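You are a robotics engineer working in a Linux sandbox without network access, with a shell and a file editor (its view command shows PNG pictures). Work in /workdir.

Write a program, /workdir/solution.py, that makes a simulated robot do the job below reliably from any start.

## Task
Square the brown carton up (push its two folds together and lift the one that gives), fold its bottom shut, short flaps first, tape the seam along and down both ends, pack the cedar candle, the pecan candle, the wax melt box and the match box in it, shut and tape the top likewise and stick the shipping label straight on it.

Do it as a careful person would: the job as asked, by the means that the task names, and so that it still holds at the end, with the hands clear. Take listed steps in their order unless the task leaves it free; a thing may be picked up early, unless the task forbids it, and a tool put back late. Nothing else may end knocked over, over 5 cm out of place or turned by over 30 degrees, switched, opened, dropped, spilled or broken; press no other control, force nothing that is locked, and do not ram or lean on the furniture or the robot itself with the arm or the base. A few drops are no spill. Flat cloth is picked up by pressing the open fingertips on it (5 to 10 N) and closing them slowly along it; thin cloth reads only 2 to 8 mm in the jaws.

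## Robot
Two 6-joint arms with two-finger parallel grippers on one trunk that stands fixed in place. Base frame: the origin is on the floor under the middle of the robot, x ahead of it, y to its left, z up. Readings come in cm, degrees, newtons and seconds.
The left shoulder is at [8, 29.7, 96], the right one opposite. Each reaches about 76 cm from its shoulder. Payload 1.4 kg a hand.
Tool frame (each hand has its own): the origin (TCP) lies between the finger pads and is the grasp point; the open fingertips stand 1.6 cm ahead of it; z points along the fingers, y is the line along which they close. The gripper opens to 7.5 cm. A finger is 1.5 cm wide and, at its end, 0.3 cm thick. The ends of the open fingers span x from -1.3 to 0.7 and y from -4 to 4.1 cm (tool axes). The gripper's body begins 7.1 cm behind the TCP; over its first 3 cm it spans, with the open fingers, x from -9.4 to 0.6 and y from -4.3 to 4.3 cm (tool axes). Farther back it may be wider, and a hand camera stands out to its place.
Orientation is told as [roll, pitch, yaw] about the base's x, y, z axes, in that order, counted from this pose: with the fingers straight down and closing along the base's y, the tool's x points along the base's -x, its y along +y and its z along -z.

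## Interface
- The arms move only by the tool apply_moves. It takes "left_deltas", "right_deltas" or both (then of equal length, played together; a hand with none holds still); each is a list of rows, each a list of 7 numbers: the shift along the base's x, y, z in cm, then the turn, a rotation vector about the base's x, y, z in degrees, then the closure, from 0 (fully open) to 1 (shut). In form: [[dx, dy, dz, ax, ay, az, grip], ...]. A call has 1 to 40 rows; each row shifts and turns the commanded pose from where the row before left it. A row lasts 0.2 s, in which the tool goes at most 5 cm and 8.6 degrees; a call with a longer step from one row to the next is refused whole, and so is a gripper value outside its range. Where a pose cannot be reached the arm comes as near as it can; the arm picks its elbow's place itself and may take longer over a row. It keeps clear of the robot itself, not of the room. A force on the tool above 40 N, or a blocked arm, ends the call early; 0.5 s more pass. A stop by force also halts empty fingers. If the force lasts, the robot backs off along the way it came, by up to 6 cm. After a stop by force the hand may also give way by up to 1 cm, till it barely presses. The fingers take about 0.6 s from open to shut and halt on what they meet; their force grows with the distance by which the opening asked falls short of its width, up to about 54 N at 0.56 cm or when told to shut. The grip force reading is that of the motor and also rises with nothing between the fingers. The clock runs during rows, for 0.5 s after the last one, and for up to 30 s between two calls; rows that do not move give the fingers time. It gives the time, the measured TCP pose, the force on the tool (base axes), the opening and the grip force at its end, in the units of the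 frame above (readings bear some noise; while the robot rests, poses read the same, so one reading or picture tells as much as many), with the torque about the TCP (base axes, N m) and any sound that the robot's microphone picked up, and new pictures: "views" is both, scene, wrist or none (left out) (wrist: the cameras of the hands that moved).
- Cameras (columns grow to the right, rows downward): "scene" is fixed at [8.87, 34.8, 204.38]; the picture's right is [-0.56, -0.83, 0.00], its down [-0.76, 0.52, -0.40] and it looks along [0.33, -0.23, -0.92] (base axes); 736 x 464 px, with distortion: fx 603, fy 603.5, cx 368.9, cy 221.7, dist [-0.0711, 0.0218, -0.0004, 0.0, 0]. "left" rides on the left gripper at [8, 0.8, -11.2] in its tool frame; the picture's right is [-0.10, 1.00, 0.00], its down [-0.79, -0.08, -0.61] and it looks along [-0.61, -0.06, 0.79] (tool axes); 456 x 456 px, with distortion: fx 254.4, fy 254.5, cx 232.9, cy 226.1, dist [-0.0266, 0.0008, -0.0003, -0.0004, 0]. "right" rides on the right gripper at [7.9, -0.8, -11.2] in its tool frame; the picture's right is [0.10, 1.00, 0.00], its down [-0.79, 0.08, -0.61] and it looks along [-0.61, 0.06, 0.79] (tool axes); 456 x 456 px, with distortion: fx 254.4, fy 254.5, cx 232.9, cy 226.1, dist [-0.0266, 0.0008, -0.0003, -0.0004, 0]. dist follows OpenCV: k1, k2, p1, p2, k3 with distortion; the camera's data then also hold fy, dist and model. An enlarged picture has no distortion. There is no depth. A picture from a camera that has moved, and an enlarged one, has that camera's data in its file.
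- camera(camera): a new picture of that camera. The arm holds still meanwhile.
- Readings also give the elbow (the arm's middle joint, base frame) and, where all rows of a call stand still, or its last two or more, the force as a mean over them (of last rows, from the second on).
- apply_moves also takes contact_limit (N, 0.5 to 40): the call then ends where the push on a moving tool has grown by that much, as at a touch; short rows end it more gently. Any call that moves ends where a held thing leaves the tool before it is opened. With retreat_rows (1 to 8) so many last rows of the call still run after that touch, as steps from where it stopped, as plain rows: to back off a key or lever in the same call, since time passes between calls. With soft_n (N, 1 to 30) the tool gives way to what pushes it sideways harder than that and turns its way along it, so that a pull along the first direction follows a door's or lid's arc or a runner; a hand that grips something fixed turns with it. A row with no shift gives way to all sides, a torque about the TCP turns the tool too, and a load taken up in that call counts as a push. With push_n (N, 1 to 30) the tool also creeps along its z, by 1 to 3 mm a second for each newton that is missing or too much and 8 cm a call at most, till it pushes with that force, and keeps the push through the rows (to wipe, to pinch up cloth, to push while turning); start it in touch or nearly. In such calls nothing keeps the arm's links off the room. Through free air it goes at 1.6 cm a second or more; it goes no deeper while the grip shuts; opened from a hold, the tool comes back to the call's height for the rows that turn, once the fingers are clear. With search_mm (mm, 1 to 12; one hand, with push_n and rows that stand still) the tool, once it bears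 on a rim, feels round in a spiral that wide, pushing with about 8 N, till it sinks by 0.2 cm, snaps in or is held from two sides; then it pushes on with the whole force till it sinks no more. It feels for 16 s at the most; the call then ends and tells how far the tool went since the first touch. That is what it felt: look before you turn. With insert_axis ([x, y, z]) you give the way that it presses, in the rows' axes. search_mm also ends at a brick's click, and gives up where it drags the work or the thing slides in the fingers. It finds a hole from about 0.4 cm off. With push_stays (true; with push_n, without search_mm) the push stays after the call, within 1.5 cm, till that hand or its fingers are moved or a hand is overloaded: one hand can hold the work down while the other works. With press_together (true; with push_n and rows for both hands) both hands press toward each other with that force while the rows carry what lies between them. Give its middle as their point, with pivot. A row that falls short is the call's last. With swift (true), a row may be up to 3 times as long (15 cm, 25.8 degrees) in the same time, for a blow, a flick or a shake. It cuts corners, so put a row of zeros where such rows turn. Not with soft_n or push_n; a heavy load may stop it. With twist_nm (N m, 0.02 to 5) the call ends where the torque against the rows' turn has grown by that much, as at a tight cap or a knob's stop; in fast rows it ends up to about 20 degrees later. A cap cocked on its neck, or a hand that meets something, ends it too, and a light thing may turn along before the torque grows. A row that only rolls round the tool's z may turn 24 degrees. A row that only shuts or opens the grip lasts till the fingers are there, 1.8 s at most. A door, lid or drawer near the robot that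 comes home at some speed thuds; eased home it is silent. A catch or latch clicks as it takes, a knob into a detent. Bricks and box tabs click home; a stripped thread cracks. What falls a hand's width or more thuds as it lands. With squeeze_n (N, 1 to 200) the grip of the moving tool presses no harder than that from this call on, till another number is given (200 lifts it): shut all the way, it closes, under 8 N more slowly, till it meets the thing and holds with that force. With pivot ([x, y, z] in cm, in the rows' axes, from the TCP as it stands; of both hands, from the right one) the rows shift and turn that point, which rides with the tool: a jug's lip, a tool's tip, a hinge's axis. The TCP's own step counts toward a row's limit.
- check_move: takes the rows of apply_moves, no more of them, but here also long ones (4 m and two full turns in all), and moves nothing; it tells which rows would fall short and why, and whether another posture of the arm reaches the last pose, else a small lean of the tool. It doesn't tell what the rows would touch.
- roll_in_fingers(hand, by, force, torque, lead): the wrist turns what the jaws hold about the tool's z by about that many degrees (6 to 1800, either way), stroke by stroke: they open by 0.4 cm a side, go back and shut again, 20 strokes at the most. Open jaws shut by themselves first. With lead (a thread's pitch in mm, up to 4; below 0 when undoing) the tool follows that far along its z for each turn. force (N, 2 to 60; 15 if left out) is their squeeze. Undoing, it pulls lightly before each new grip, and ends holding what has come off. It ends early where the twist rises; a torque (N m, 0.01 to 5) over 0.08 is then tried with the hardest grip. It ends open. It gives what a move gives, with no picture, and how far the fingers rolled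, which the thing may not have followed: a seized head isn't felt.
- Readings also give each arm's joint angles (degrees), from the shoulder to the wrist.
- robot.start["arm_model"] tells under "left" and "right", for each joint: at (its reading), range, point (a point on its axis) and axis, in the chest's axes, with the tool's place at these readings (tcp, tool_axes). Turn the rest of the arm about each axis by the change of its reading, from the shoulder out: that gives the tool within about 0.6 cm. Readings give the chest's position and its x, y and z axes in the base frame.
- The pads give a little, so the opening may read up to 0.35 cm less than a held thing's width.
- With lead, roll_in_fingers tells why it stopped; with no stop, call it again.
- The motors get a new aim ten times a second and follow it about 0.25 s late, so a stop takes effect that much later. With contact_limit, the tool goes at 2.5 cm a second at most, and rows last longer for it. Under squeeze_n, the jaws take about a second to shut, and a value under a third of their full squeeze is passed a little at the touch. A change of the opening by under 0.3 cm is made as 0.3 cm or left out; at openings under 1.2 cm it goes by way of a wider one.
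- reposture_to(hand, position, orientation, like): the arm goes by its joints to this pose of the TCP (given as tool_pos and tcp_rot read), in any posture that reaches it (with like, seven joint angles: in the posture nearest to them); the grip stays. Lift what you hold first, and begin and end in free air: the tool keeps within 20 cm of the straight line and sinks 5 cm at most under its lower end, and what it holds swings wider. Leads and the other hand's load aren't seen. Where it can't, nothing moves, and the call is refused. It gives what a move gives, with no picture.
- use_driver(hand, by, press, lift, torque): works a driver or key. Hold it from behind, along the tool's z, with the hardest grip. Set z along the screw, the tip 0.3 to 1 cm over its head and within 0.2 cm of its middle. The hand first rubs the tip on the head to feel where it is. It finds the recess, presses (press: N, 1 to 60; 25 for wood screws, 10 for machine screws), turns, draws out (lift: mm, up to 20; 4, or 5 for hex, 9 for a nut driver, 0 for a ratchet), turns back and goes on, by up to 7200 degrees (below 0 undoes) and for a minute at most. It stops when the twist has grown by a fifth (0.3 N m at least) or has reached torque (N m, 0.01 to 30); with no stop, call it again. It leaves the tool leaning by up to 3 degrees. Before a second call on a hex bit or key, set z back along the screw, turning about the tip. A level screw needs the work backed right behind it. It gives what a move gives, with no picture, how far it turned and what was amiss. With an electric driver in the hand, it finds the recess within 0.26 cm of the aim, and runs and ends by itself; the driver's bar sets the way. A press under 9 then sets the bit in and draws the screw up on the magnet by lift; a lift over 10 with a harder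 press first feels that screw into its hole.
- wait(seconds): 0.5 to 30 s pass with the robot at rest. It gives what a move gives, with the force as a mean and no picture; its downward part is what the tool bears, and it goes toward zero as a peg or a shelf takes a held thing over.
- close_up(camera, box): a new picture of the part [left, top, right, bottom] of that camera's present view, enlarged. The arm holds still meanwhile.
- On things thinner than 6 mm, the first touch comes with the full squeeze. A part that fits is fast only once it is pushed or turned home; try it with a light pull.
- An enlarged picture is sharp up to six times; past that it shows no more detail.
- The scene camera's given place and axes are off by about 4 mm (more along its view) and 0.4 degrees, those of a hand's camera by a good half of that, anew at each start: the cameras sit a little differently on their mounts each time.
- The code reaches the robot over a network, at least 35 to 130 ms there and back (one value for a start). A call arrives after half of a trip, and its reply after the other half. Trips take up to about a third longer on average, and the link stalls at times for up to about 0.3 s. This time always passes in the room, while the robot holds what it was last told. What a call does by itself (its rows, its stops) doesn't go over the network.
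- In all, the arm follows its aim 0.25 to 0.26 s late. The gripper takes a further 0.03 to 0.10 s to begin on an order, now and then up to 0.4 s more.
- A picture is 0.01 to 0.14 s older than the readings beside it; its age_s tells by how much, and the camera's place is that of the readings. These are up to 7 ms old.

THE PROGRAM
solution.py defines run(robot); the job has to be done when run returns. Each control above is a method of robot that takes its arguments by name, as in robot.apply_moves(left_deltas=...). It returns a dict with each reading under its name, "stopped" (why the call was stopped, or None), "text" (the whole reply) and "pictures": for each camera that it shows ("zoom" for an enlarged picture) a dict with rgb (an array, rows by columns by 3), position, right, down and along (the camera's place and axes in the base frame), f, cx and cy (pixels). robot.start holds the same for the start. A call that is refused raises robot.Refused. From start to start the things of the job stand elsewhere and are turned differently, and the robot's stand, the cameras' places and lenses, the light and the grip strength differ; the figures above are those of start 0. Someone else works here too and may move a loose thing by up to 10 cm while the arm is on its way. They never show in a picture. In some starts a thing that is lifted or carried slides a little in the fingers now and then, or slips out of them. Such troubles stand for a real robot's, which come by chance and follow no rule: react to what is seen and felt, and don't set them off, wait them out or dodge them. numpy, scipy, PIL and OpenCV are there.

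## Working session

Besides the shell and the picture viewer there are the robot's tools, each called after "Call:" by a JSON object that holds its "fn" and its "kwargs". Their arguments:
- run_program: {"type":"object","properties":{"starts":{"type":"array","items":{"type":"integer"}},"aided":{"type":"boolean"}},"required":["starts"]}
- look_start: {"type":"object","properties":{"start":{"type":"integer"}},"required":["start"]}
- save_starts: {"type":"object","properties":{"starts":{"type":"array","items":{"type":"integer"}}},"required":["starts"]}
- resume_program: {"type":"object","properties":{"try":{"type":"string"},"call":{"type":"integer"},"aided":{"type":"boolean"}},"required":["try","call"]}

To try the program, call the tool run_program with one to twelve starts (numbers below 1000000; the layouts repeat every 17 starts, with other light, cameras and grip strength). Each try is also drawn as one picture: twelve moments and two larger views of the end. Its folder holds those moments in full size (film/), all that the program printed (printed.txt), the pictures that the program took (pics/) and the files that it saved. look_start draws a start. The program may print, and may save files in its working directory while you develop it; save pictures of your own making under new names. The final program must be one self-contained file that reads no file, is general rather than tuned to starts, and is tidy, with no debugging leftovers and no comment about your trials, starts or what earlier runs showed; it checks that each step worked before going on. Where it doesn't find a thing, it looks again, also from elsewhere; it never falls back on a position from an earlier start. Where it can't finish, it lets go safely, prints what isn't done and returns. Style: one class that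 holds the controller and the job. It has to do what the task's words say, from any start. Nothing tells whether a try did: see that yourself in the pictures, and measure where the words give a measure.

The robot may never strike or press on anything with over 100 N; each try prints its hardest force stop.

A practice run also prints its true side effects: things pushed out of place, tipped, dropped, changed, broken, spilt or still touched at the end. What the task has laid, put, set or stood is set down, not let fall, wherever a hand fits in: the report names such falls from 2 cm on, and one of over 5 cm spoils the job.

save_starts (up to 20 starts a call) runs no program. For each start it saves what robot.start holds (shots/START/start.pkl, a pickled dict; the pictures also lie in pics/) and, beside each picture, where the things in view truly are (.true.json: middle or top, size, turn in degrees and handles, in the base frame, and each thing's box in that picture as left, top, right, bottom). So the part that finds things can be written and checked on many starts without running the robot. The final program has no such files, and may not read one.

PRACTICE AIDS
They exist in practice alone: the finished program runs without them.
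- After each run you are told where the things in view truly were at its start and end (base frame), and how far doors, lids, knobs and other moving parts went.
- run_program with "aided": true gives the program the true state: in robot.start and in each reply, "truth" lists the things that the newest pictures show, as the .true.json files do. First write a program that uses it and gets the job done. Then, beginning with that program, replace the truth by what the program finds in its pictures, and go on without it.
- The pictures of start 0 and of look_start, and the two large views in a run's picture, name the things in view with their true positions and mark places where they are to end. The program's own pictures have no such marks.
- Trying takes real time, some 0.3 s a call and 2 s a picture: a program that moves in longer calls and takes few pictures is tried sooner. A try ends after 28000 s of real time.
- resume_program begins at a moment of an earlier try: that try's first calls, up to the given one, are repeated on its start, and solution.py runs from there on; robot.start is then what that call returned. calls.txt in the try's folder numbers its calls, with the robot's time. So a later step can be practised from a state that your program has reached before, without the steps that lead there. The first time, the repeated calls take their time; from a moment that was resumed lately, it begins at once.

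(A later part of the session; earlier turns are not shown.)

```bash
cd /workdir && ls && wc -l src/*.py && cat src/p0_geom.py
```

```text
dev
pics
runs
shots
solution.py
src
start0
   132 src/dev.py
   469 src/p0_geom.py
   285 src/p0_vis.py
   195 src/p1_ctl.py
   263 src/p2_see.py
   152 src/p3_open.py
    89 src/p4_turn.py
    91 src/p5_fold.py
   156 src/p6_gun.py
   127 src/p7_pack.py
  1959 total
"""Makes up a flat carton, packs it, tapes it and labels it with a two-armed robot.

Lengths are in cm, angles in degrees, forces in N. Poses are 4 x 4 matrices in the base frame.
"""
import itertools

import cv2
import numpy as np
from scipy.optimize import least_squares
from scipy.spatial.transform import Rotation

X, Y, Z = np.eye(3)
DOWN = np.diag([-1., 1., -1.])
SIDE = {'left': 1, 'right': -1}
OTHER = {'left': 'right', 'right': 'left'}
TABLE, TRAY = 76., 76.4
FREE_AIR = 3.

# The arms. Joints: swing, shoulder, elbow, wrist pitch, wrist yaw, roll.
SHOULDER_OUT, UPPER_ARM, FOREARM, WRIST_LINK = 2., 26.4, 25.22, 7.4
WRIST = np.array([-4.4, 0, -16.63])
FINGERTIP = np.array([0, 0, 1.6])
TIP_BALLS = 16
PALM = np.array([.65, 0, -2.2])
JOINT_LOW = np.array([-140, -88, 3, -74.2, -88, -118])
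JOINT_HIGH = np.array([140, 118, 161.2, 101.8, 88, 118])
LINK_GUARD = np.array([.6, .3, 1.1, 2.9, 1, 0, 0, 0, 0, 1.5, 1])
JOINT_STIFFNESS = np.array([80., 80, 80, 10, 10, 10])
# How large the errors usually are. An arm's: six joint offsets, its camera's shift and turn, its base's shift and tilt.
ARM_ERRORS = np.array([1, 1, 1, 2.5, 2, 2, .2, .2, .25, .25, .25, .25, .8, .8, .5, .6, .6])
SCENE_ERRORS = np.array([.4, .4, .5, .35, .35, .35])
JOINT_PLAY = .2
GOOD_FIT = .42
CAMERA, SIGHT = np.array([8, 0, -11.2]), np.array([-.22, 0, .975])

# The carton. Its frame has x toward the left wall, y toward the back wall and z toward the top.
LENGTH, WIDTH, CARD, FLAP = 21., 14.5, .35, 7.35
LONG_HINGE, SHORT_HINGE = 5.1, 4.7
LONG_WALLS = ('front', 'back')
WALLS = {'front': LENGTH, 'back': LENGTH, 'left': WIDTH, 'right': WIDTH}
HINGE = {wall: LONG_HINGE if wall in LONG_WALLS else SHORT_HINGE for wall in WALLS}
REACH = LONG_HINGE + FLAP
FLAT, OVERBEND = 2., 135.
ENTRY_GAP, ENTRY_LEAN = .7, {'left': -25, 'right': -15}
PINCH, ITEM_SQUEEZE = 8., 14.
CREASE_DEPTH = 3.2

# The tape gun. Its frame has its origin at the head end of the handle, x toward the head and z along the roll's axis.
GUN_HEIGHT, GUN_WEIGHT = 2.9, 5.
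HUB, HUB_RADIUS, HANDLE = np.array([5.9, 2.8, 2.5]), 3.67, np.array([-6.5, 0, 0])
GUN_CENTRE, ROLLER, ROLLER_RADIUS = np.array([4., 1, 0]), np.array([16.55, -3.3, 0]), 1.2
GUN_BALLS = np.array([(x, 0, 0, 1.7) for x in (-11.5, -9, -6.5, -4, -1.5)]
                     + [(6.15 + 2.7 * np.cos(a), 2.7 + 2.7 * np.sin(a), 0, 3.1) for a in np.arange(8) * np.pi / 4]
                     + [(x, y, z, 1.3) for x, y in ((1, -1.3), (8, -2), (13, -2), (16.5, -3.3)) for z in (-1.7, 1.7)])

# The roller's way round the seam: along it, above it, the gun's lean, and the push along the seam and down.
ONTO_THE_TOP = [(3, 5, -40, 0, 0), (3, 3, -40, 0, 0), (3, 1.2, -40, 0, 0), (3, 1.2, -40, 0, 7)]
UP_THE_WALL = [(-15, -6, 0, 0, 0), (-13.5, -6, 3, 0, 0), (-12.05, -6, 6, 0, 0), (-12.05, -6, 6, 6, 0),
               (-12.05, -3, 6, 6, 0), (-12.05, -1, 6, 4, 0), (-12.05, .4, 5, 1.8, 0), (-10.5, 1.2, 0, 0, 2),
               (-9, 1.2, -10, 0, 6), (-6, 1.2, -25, 0, 7), (-1.5, 1.2, -33, 0, 7), (3, 1.2, -40, 0, 7)]
DOWN_THE_WALL = [(6, 1.2, -45, 0, 7), (9.5, 1.2, -50, 0, 6), (11.5, 1, -52, 0, 3), (12.05, -.5, -52, -1.5, 0),
                 (12.05, -2, -52, -5, 0), (12.05, -5.5, -52, -6, 0)]
CUT = [(12.05, -5.5, -40, -3, 2), (13.5, -5.5, -25, 0, 3), (16, -5.5, -10, 0, 3), (18, -1, -10, 0, 0)]

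# The label lies on its feeder. Its frame has x toward its far end.
LABEL_LENGTH, LABEL_WIDTH, LABEL_HEIGHT = 11.4, 7.6, 83.5

# Colours as the direction and its spread in the plane of log(red / green) and log(blue / green).
HUES = {'green': (-138, 25), 'orange': (-54, 14), 'red': (-10, 17), 'purple': (55, 35), 'teal': (178, 20)}


def vec(*values):
    return np.array(values, float)


def unit(v):
    return v / np.linalg.norm(v, axis=-1, keepdims=True)


def sin(degrees):
    return np.sin(np.radians(degrees))


def cos(degrees):
    return np.cos(np.radians(degrees))


def heading(v):
    return np.degrees(np.arctan2(v[1], v[0]))


def wrap(degrees, period=360):
    return (degrees + period / 2) % period - period / 2


def rot(axis, degrees):
    return Rotation.from_rotvec(unit(np.asarray(axis, float)) * degrees, degrees=True).as_matrix()


def rotvec(R):
    return Rotation.from_matrix(R).as_rotvec(degrees=True)


def axes(z, x):
    """The rotation whose z is the given one and whose x is as near to the given one as can be."""
    z = unit(np.asarray(z, float))
    x = unit(x - z * np.dot(x, z))
    return np.column_stack([x, np.cross(z, x), z])


def pose(position=(0, 0, 0), R=np.eye(3)):
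    M = np.eye(4)
    M[:3, :3], M[:3, 3] = R, position
    return M


def tip_pose(point, R, aside=0.):
    """The tool pose that has the end of the fingers, or a place so far aside of it along y, at this point."""
    return pose(point - R @ (FINGERTIP + aside * Y), R)


def leaning(yaw=0., outward=0., leftward=0.):
    """The tool's axes with the fingers swung from straight down, all then turned by the yaw."""
    return rot(Z, yaw) @ rot(X, leftward) @ rot(Y, -outward) @ DOWN


def nudge(p, point):
    """A shift by the first three values and a turn about the point by the last three."""
    return pose(point + p[:3], Rotation.from_rotvec(p[3:], degrees=True).as_matrix()) @ pose(-point)


def apply(M, points):
    return np.asarray(points, float) @ M[:3, :3].T + M[:3, 3]


def inverse(M):
    return np.linalg.inv(M)


def shifted(M, step):
    return pose(step) @ M


def backed(M, distance):
    return M @ pose((0, 0, -distance))


def turned(M, point, axis, degrees):
    R = rot(axis, degrees)
    return pose(point - R @ point, R) @ M


def blend(A, B, s):
    turn = Rotation.from_rotvec(s * rotvec(B[:3, :3] @ A[:3, :3].T), degrees=True).as_matrix()
    return pose(A[:3, 3] + s * (B[:3, 3] - A[:3, 3]), turn @ A[:3, :3])


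def steps_between(A, B, step, turn):
    far = max(np.linalg.norm(B[:3, 3] - A[:3, 3]) / step, np.linalg.norm(rotvec(B[:3, :3] @ A[:3, :3].T)) / turn)
    return max(1, int(np.ceil(far - 1e-6)))


def densified(poses, step=3., turn=10.):
    out = [poses[0]]
    for A, B in zip(poses, poses[1:]):
        n = steps_between(A, B, step, turn)
        out += [blend(A, B, k / n) for k in range(1, n + 1)]
    return np.array(out)


def in_step(paths, step, turn):
    """Cuts the hands' paths into equally many short steps, so that they reach their waypoints together."""
    rows = {hand: [path[0]] for hand, path in paths.items()}
    for i in range(max(map(len, paths.values())) - 1):
        legs = {hand: (path[min(i, len(path) - 1)], path[min(i + 1, len(path) - 1)]) for hand, path in paths.items()}
        n = max(steps_between(A, B, step, turn) for A, B in legs.values())
        for hand, (A, B) in legs.items():
            rows[hand] += [blend(A, B, k / n) for k in range(1, n + 1)]
    return rows


def arm_base(hand):
    return vec(6, 30 * SIDE[hand], 96)


def solve_joints(hand, M, offsets=0., give=0.):
    """The joint angles for tool poses, and how far inside their limits they are (below 0: out of reach).

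    Give: the degrees that the wrist's joints have to keep in hand in order to press.
    """
    R = M[..., :3, :3]
    wrist = M[..., :3, 3] + R @ WRIST - arm_base(hand)
    swing = np.arctan2(wrist[..., 1], wrist[..., 0])
    out = np.stack([np.cos(swing), np.sin(swing), 0 * swing], -1)
    z = R[..., 2]
    pitch = np.arctan2((z * out).sum(-1), -z[..., 2])
    r = (wrist * out).sum(-1) - SHOULDER_OUT - WRIST_LINK * np.sin(pitch)
    up = wrist[..., 2] + WRIST_LINK * np.cos(pitch)
    span = np.hypot(r, up)
    elbow = np.arccos(np.clip((span ** 2 - UPPER_ARM ** 2 - FOREARM ** 2) / (2 * UPPER_ARM * FOREARM), -1, 1))
    shoulder = np.arctan2(r, up) - np.arctan2(FOREARM * np.sin(elbow), UPPER_ARM + FOREARM * np.cos(elbow))
    k = out * np.cos(pitch)[..., None] + Z * np.sin(pitch)[..., None]
    yaw = np.arcsin(np.clip((z * np.cross(Z, out)).sum(-1), -1, 1))
    roll = np.arctan2((R[..., 1] * k).sum(-1), -(R[..., 0] * k).sum(-1))
    q = wrap(np.degrees(np.stack([swing, shoulder, elbow, np.pi - pitch - shoulder - elbow, yaw, roll], -1)))
    margin = (np.minimum(q - offsets - JOINT_LOW, JOINT_HIGH - q + offsets) - give * (np.arange(6) > 2)).min(-1)
    return q, np.minimum(margin, 15 * (UPPER_ARM + FOREARM - 0.5 - span))


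def arm_frames(hand, q):
    """The tool poses for joint angles, with a point on each joint's axis and that axis."""
    swing, shoulder, elbow, bend, yaw, roll = np.radians(np.moveaxis(q, -1, 0))[..., None]
    out = X * np.cos(swing) + Y * np.sin(swing)
    side = np.cross(Z, out)
    link = lambda a: out * np.sin(a) + Z * np.cos(a)
    total = shoulder + elbow + bend
    p0 = arm_base(hand) + 0 * out
    p1 = p0 + SHOULDER_OUT * out
    p2 = p1 + UPPER_ARM * link(shoulder)
    p3 = p2 + FOREARM * link(shoulder + elbow)
    p4 = p3 + WRIST_LINK * link(total)
    k = link(total - np.pi / 2)
    z = link(total) * np.cos(yaw) + side * np.sin(yaw)
    x = -k * np.cos(roll) - np.cross(z, k) * np.sin(roll)
    M = np.zeros(q.shape[:-1] + (4, 4))
    M[..., :3, :3] = np.stack([x, np.cross(z, x), z], -1)
    M[..., :3, 3] = p4 - M[..., :3, :3] @ WRIST
    M[..., 3, 3] = 1
    return M, np.stack([p0, p1, p2, p3, p4, p4], -2), np.stack([Z + 0 * z, side, side, side, k, z], -2)


def loaded(hand, M, force, point=None):
    """The command that leaves the soft arm at M while the tool exerts this force at the point."""
    q = solve_joints(hand, M)[0]
    _, points, joint_axes = arm_frames(hand, q)
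    point = apply(M, FINGERTIP) if point is None else point
    torque = np.cross(joint_axes, point - points) @ force / 100
    return arm_frames(hand, np.clip(q + np.degrees(torque / JOINT_STIFFNESS), JOINT_LOW + 1, JOINT_HIGH - 1))[0]


def base_error(hand, errors):
    return nudge(np.r_[errors[12:], 0], arm_base(hand))


def true_pose(hand, read, errors):
    """Where the tool truly is when the arm, which has these errors, reads that pose."""
    return base_error(hand, errors) @ arm_frames(hand, solve_joints(hand, read)[0] + errors[:6])[0]


def read_pose(hand, true, errors):
    return arm_frames(hand, solve_joints(hand, inverse(base_error(hand, errors)) @ true)[0] - errors[:6])[0]


def camera_error(hand, read, errors):
    """The motion that takes the hand's camera from where it is read to where it truly is."""
    return true_pose(hand, read, errors) @ nudge(errors[6:12], CAMERA) @ inverse(read)


def hand_balls(hand, gap):
    """Balls (x, y, z, radius in the tool frame) that cover the fingers, the gripper's body and its camera."""
    balls = []
    for z, out, radius, xs in ((1.35, .15, .25, (-.35, .35)), (0, .3, .35, (.25, -.6, -1.3)),
                               (-2, .55, .6, (0, -1.5, -3)), (-4.3, 1.1, 1, (-.4, -2.5, -4.5)),
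                               (-5.8, 1.9, 1, (-.4, -3, -6, -8.5))):
        balls += [(x, s * (gap / 2 + out), z, radius) for s in (-1, 1) for x in xs]
    balls += [(x, y, -7.5, 1.3) for x in (-.6, -4.4, -8.2) for y in (-3.1, 0, 3.1)]
    balls += [(-8.3, 0, -9.5, 1.5), (-4.4, 0, -10.5, 3), (-4.4, 0, -13.5, 3.1), (-4.4, 0, -16.6, 3.3)]
    balls += [(x, SIDE[hand] * .5, -11.5, .7) for x in (1, 2.5, 4, 5.5)] + [(8.7, SIDE[hand] * .8, -11.8, 1.8)]
    return np.array(balls)


def arm_balls(hand, q, tool_balls):
    """Balls in the base frame that cover the arm, after those that ride on its tool."""
    M, points, joint_axes = arm_frames(hand, q)
    shoulder, elbow, pitch, wrist = np.moveaxis(points[..., 1:5, :], -2, 0)
    k, along = joint_axes[..., 4, :], unit(pitch - elbow)
    knee = elbow + 5.8 * np.cross(along, joint_axes[..., 2, :]) + 1.4 * along
    links = [(wrist + 5.3 * k, 3.7), ((wrist + 4 * k + pitch) / 2, 3.7), (pitch, 4.4), (elbow, 5), (knee, 4.6)]
    links += [(knee + (pitch - knee) * t, 3.9) for t in (.2, .4, .6, .8)]
    links += [(elbow + (shoulder - elbow) * t, 3.9) for t in (.2, .4)]
    riding = np.einsum('...ij,kj->...ki', M[..., :3, :3], tool_balls[:, :3]) + M[..., None, :3, 3]
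    centres = np.concatenate([riding, np.stack([p for p, _ in links], -2)], -2)
    radii = np.r_[tool_balls[:, 3], [r for _, r in links]]
    return np.concatenate([centres, np.broadcast_to(radii[:, None], centres.shape[:-1] + (1,))], -1)


def box_gap(balls, box):
    """The least distance from the balls to a box given as (pose of its middle, half sizes)."""
    M, half = box
    d = np.abs((balls[..., :3] - M[:3, 3]) @ M[:3, :3]) - half
    return (np.linalg.norm(np.maximum(d, 0), axis=-1) + np.minimum(d.max(-1), 0) - balls[..., 3]).min(-1)


def arm_gap(balls, others):
    """The least distance between two arms, less what the robot itself keeps free round their links."""
    r, s = (b[..., 3] + np.r_[np.zeros(b.shape[-2] - len(LINK_GUARD)), LINK_GUARD] for b in (balls, others))
    d = np.linalg.norm(balls[..., :, None, :3] - others[..., None, :, :3], axis=-1)
    return (d - r[..., :, None] - s[..., None, :]).min((-1, -2))


def box_corners(M, half):
    return apply(M, np.array(list(itertools.product((-1, 1), repeat=3))) * half)


def spun(degrees, axis=2):
    """A turn about the frame's x, y or z as a pose."""
    M, (i, j) = np.eye(4), ((1, 2), (2, 0), (0, 1))[axis]
    M[[i, i, j, j], [i, j, i, j]] = cos(degrees), -sin(degrees), sin(degrees), cos(degrees)
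    return M


def wall_frame(wall, angle=90.):
    """The pose of the middle of a wall's inner face in the carton's frame, y inward."""
    if wall in LONG_WALLS:
        side = 1 if wall == 'back' else -1
        return pose(side * WIDTH / 2 * vec(-cos(angle), sin(angle), 0)) @ spun(90 + 90 * side)
    return pose(SIDE[wall] * LENGTH / 2 * X) @ spun(90 + 90 * SIDE[wall] - angle)


def flap_frame(wall, end, fold=0., angle=90.):
    """A flap's pose at the middle of its hinge: x along it, y toward its inner side, z out to its edge."""
    return wall_frame(wall, angle) @ pose((0, -CARD / 2, end * HINGE[wall]), np.diag([end, 1., end])) @ spun(-fold, 0)


def carton_plates(K, folds=None, angle=90.):
    """The walls and flaps as boxes. Folds holds the flaps' angles by (wall, end); end is 1 on top, -1 below."""
    plates = {}
    for wall, width in WALLS.items():
        plates['carton ' + wall] = (K @ wall_frame(wall, angle) @ pose((0, -CARD / 2, 0)), vec(width / 2, CARD / 2, HINGE[wall]))
        for end in (1, -1):
            flap = flap_frame(wall, end, (folds or {}).get((wall, end), 0.), angle) @ pose((0, 0, FLAP / 2))
            plates[f'carton {wall} {end}'] = (K @ flap, vec(width / 2 - .3, CARD / 2, FLAP / 2))
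    return plates


def plate_corners(plates):
    return np.concatenate([box_corners(*plate) for plate in plates.values()])


def plate_points(plates):
    grid = np.array([(x, 0, z) for x in np.linspace(-1, 1, 7) for z in (-1, 0, 1)])
    return np.concatenate([apply(M, grid * half) for M, half in plates.values()])


def standing(K, folds=None, angle=90.):
    """The carton's pose raised or lowered so that it rests on the table."""
    return shifted(K, (TABLE - plate_corners(carton_plates(K, folds, angle))[:, 2].min()) * Z)


def lying(flat, angle):
    """The carton's pose while it lies on its front wall, whose frame has x toward the top flaps."""
    return flat @ pose((0, -WIDTH / 2 * cos(angle), CARD + WIDTH / 2 * sin(angle)), np.column_stack([Y, Z, X]))


def lying_frame(K, angle):
    """The frame of the front wall on which the carton lies."""
    return K @ inverse(lying(np.eye(4), angle))


def carry_path(start, end, corners, lift=1., count=12):
    """Carton poses from start to end with its lowest corner just clear of the table."""
    path = []
    for s in np.linspace(0, 1, count):
        K = blend(start, end, s)
        path.append(shifted(K, (TABLE + lift * min(1, 6 * s, 6 - 6 * s) - apply(K, corners)[:, 2].min()) * Z))


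def project(picture, points):
    """The pixels at which a picture shows these points."""
    d = np.asarray(points, float) - picture['position']
    depth = np.maximum(d @ picture['along'], 1e-3)
    x, y = d @ picture['right'] / depth, d @ picture['down'] / depth
    if picture.get('dist') is not None:
        k1, k2, p1, p2, k3 = picture['dist']
        r = np.minimum(x * x + y * y, 2.5)
        g = 1 + r * (k1 + r * (k2 + r * k3))
        x, y = x * g + 2 * p1 * x * y + p2 * (r + 2 * x * x), y * g + p1 * (r + 2 * y * y) + 2 * p2 * x * y
    return np.stack([picture['f'] * x + picture['cx'], picture.get('fy', picture['f']) * y + picture['cy']], -1)


def in_view(picture, points, border=2):
    pixels = project(picture, points)
    return ((pixels > border).all(-1) & (pixels < np.array(picture['rgb'].shape[1::-1]) - 1 - border).all(-1)
            & (unit(points - picture['position']) @ picture['along'] > .55))


def moved_picture(picture, M):
    """The picture as if its camera stood moved by M."""
    turn = {name: M[:3, :3] @ picture[name] for name in ('right', 'down', 'along')}
    return {**picture, **turn, 'position': apply(M, picture['position'])}


def rays(picture, pixels):
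    pixels = np.asarray(pixels, float)
    K = np.array([[picture['f'], 0, picture['cx']], [0, picture.get('fy', picture['f']), picture['cy']], [0, 0, 1]])
    dist = None if picture.get('dist') is None else np.array(picture['dist'], float)
    n = cv2.undistortPoints(pixels.reshape(-1, 1, 2), K, dist).reshape(pixels.shape)
    return n[..., :1] * np.array(picture['right']) + n[..., 1:] * np.array(picture['down']) + picture['along']


def on_plane(picture, pixels, height):
    d = rays(picture, pixels)
    return picture['position'] + d * ((height - picture['position'][2]) / d[..., 2:])


def seen_at(picture, image, points):
    """The values of an image of the picture's size at a grid of points in space; zero outside of it."""
    pixels = project(picture, points).astype(np.float32)
    return cv2.remap(image, pixels[..., 0], pixels[..., 1], cv2.INTER_LINEAR)


def grid(frame, xs, ys, z=0.):
    return apply(frame, np.stack(np.broadcast_arrays(xs[:, None], ys[None, :], z), -1))


def tint(picture, blur=1.):
    """For each pixel: the logs of red and of blue over green, and the log of green."""
    logs = np.log(cv2.GaussianBlur(picture['rgb'].astype(np.float32), (0, 0), blur) + 6)
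    return np.dstack([logs[..., 0] - logs[..., 1], logs[..., 2] - logs[..., 1], logs[..., 1]])


def card_likeness(picture, inside):
    """From 1 where a pixel has the colour that the points on the carton have, to -1; 0 on the robot's black parts."""
    tints = tint(picture)
    samples = seen_at(picture, tints, inside).reshape(-1, 3)
    samples = samples[(samples[:, 0] > .05) & (samples[:, 1] < -.15)]
    if not len(samples):
        return np.zeros(tints.shape[:2], np.float32)
    card = np.median(samples[samples[:, 0] <= np.quantile(samples[:, 0], .7)], axis=0)
    apart = np.hypot((tints[..., 0] - card[0]) / .115, (tints[..., 1] - card[1]) / .22)
    black = (tints[..., 2] < card[2] - .45) & (np.hypot(tints[..., 0], tints[..., 1]) < .22)
    return np.where(black, 0, np.clip(2.5 * (1 - apart), -1, 1)).astype(np.float32)


def palm_pose(K, end, wall, style, angle):
    """The pose of a hand whose fingers lie with their flat side on a flap's edge.

    Style: the place along the flap, the fingers' heading off the inward one, their dip at first and at last, the roll.
    """
    along, across, first, last, roll = np.moveaxis(np.asarray(style, float), -1, 0)
    dip = first + (last - first) * np.clip((angle - 40) / 45, 0, 1)
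    R = Rotation.from_euler('ZXZ', np.stack([across, -90 - dip, 90 + roll], -1), degrees=True).as_matrix()
    edge = apply(flap_frame(wall, end, angle), np.stack(np.broadcast_arrays(along, -CARD / 2, FLAP), -1))
    M = np.zeros(R.shape[:-2] + (4, 4))
    M[..., :3, :3], M[..., :3, 3], M[..., 3, 3] = R, apply(inverse(flap_frame(wall, end)), edge) - R @ PALM, 1
    return K @ flap_frame(wall, end) @ M


def seam_frame(K, end):
    """The pose of the middle of the seam at this end: x along it, z out of the carton."""
    return K @ pose((0, 0, end * (LONG_HINGE + CARD / 2)), np.diag([1., end, end]))


def gun_grip(tilt, along, facing):
    """The tool's pose in the gun's frame: tilted toward the head, its camera on that side (facing 1) or behind (-1)."""
    return pose((along, 0, 0), axes(vec(sin(tilt), 0, -cos(tilt)), facing * X))


def gun_on(seam, along, height, lean):
    """The gun's pose with its roller at this place over the seam, the handle leaning back by so many degrees."""
    R = np.column_stack([vec(sin(lean), 0, -cos(lean)), vec(-cos(lean), 0, -sin(lean)), Y])
    return seam @ pose(vec(along, 0, height) - R @ ROLLER, R)


def moved_balls(M, balls):
    return np.c_[apply(M, balls[:, :3]), balls[:, 3]]
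```

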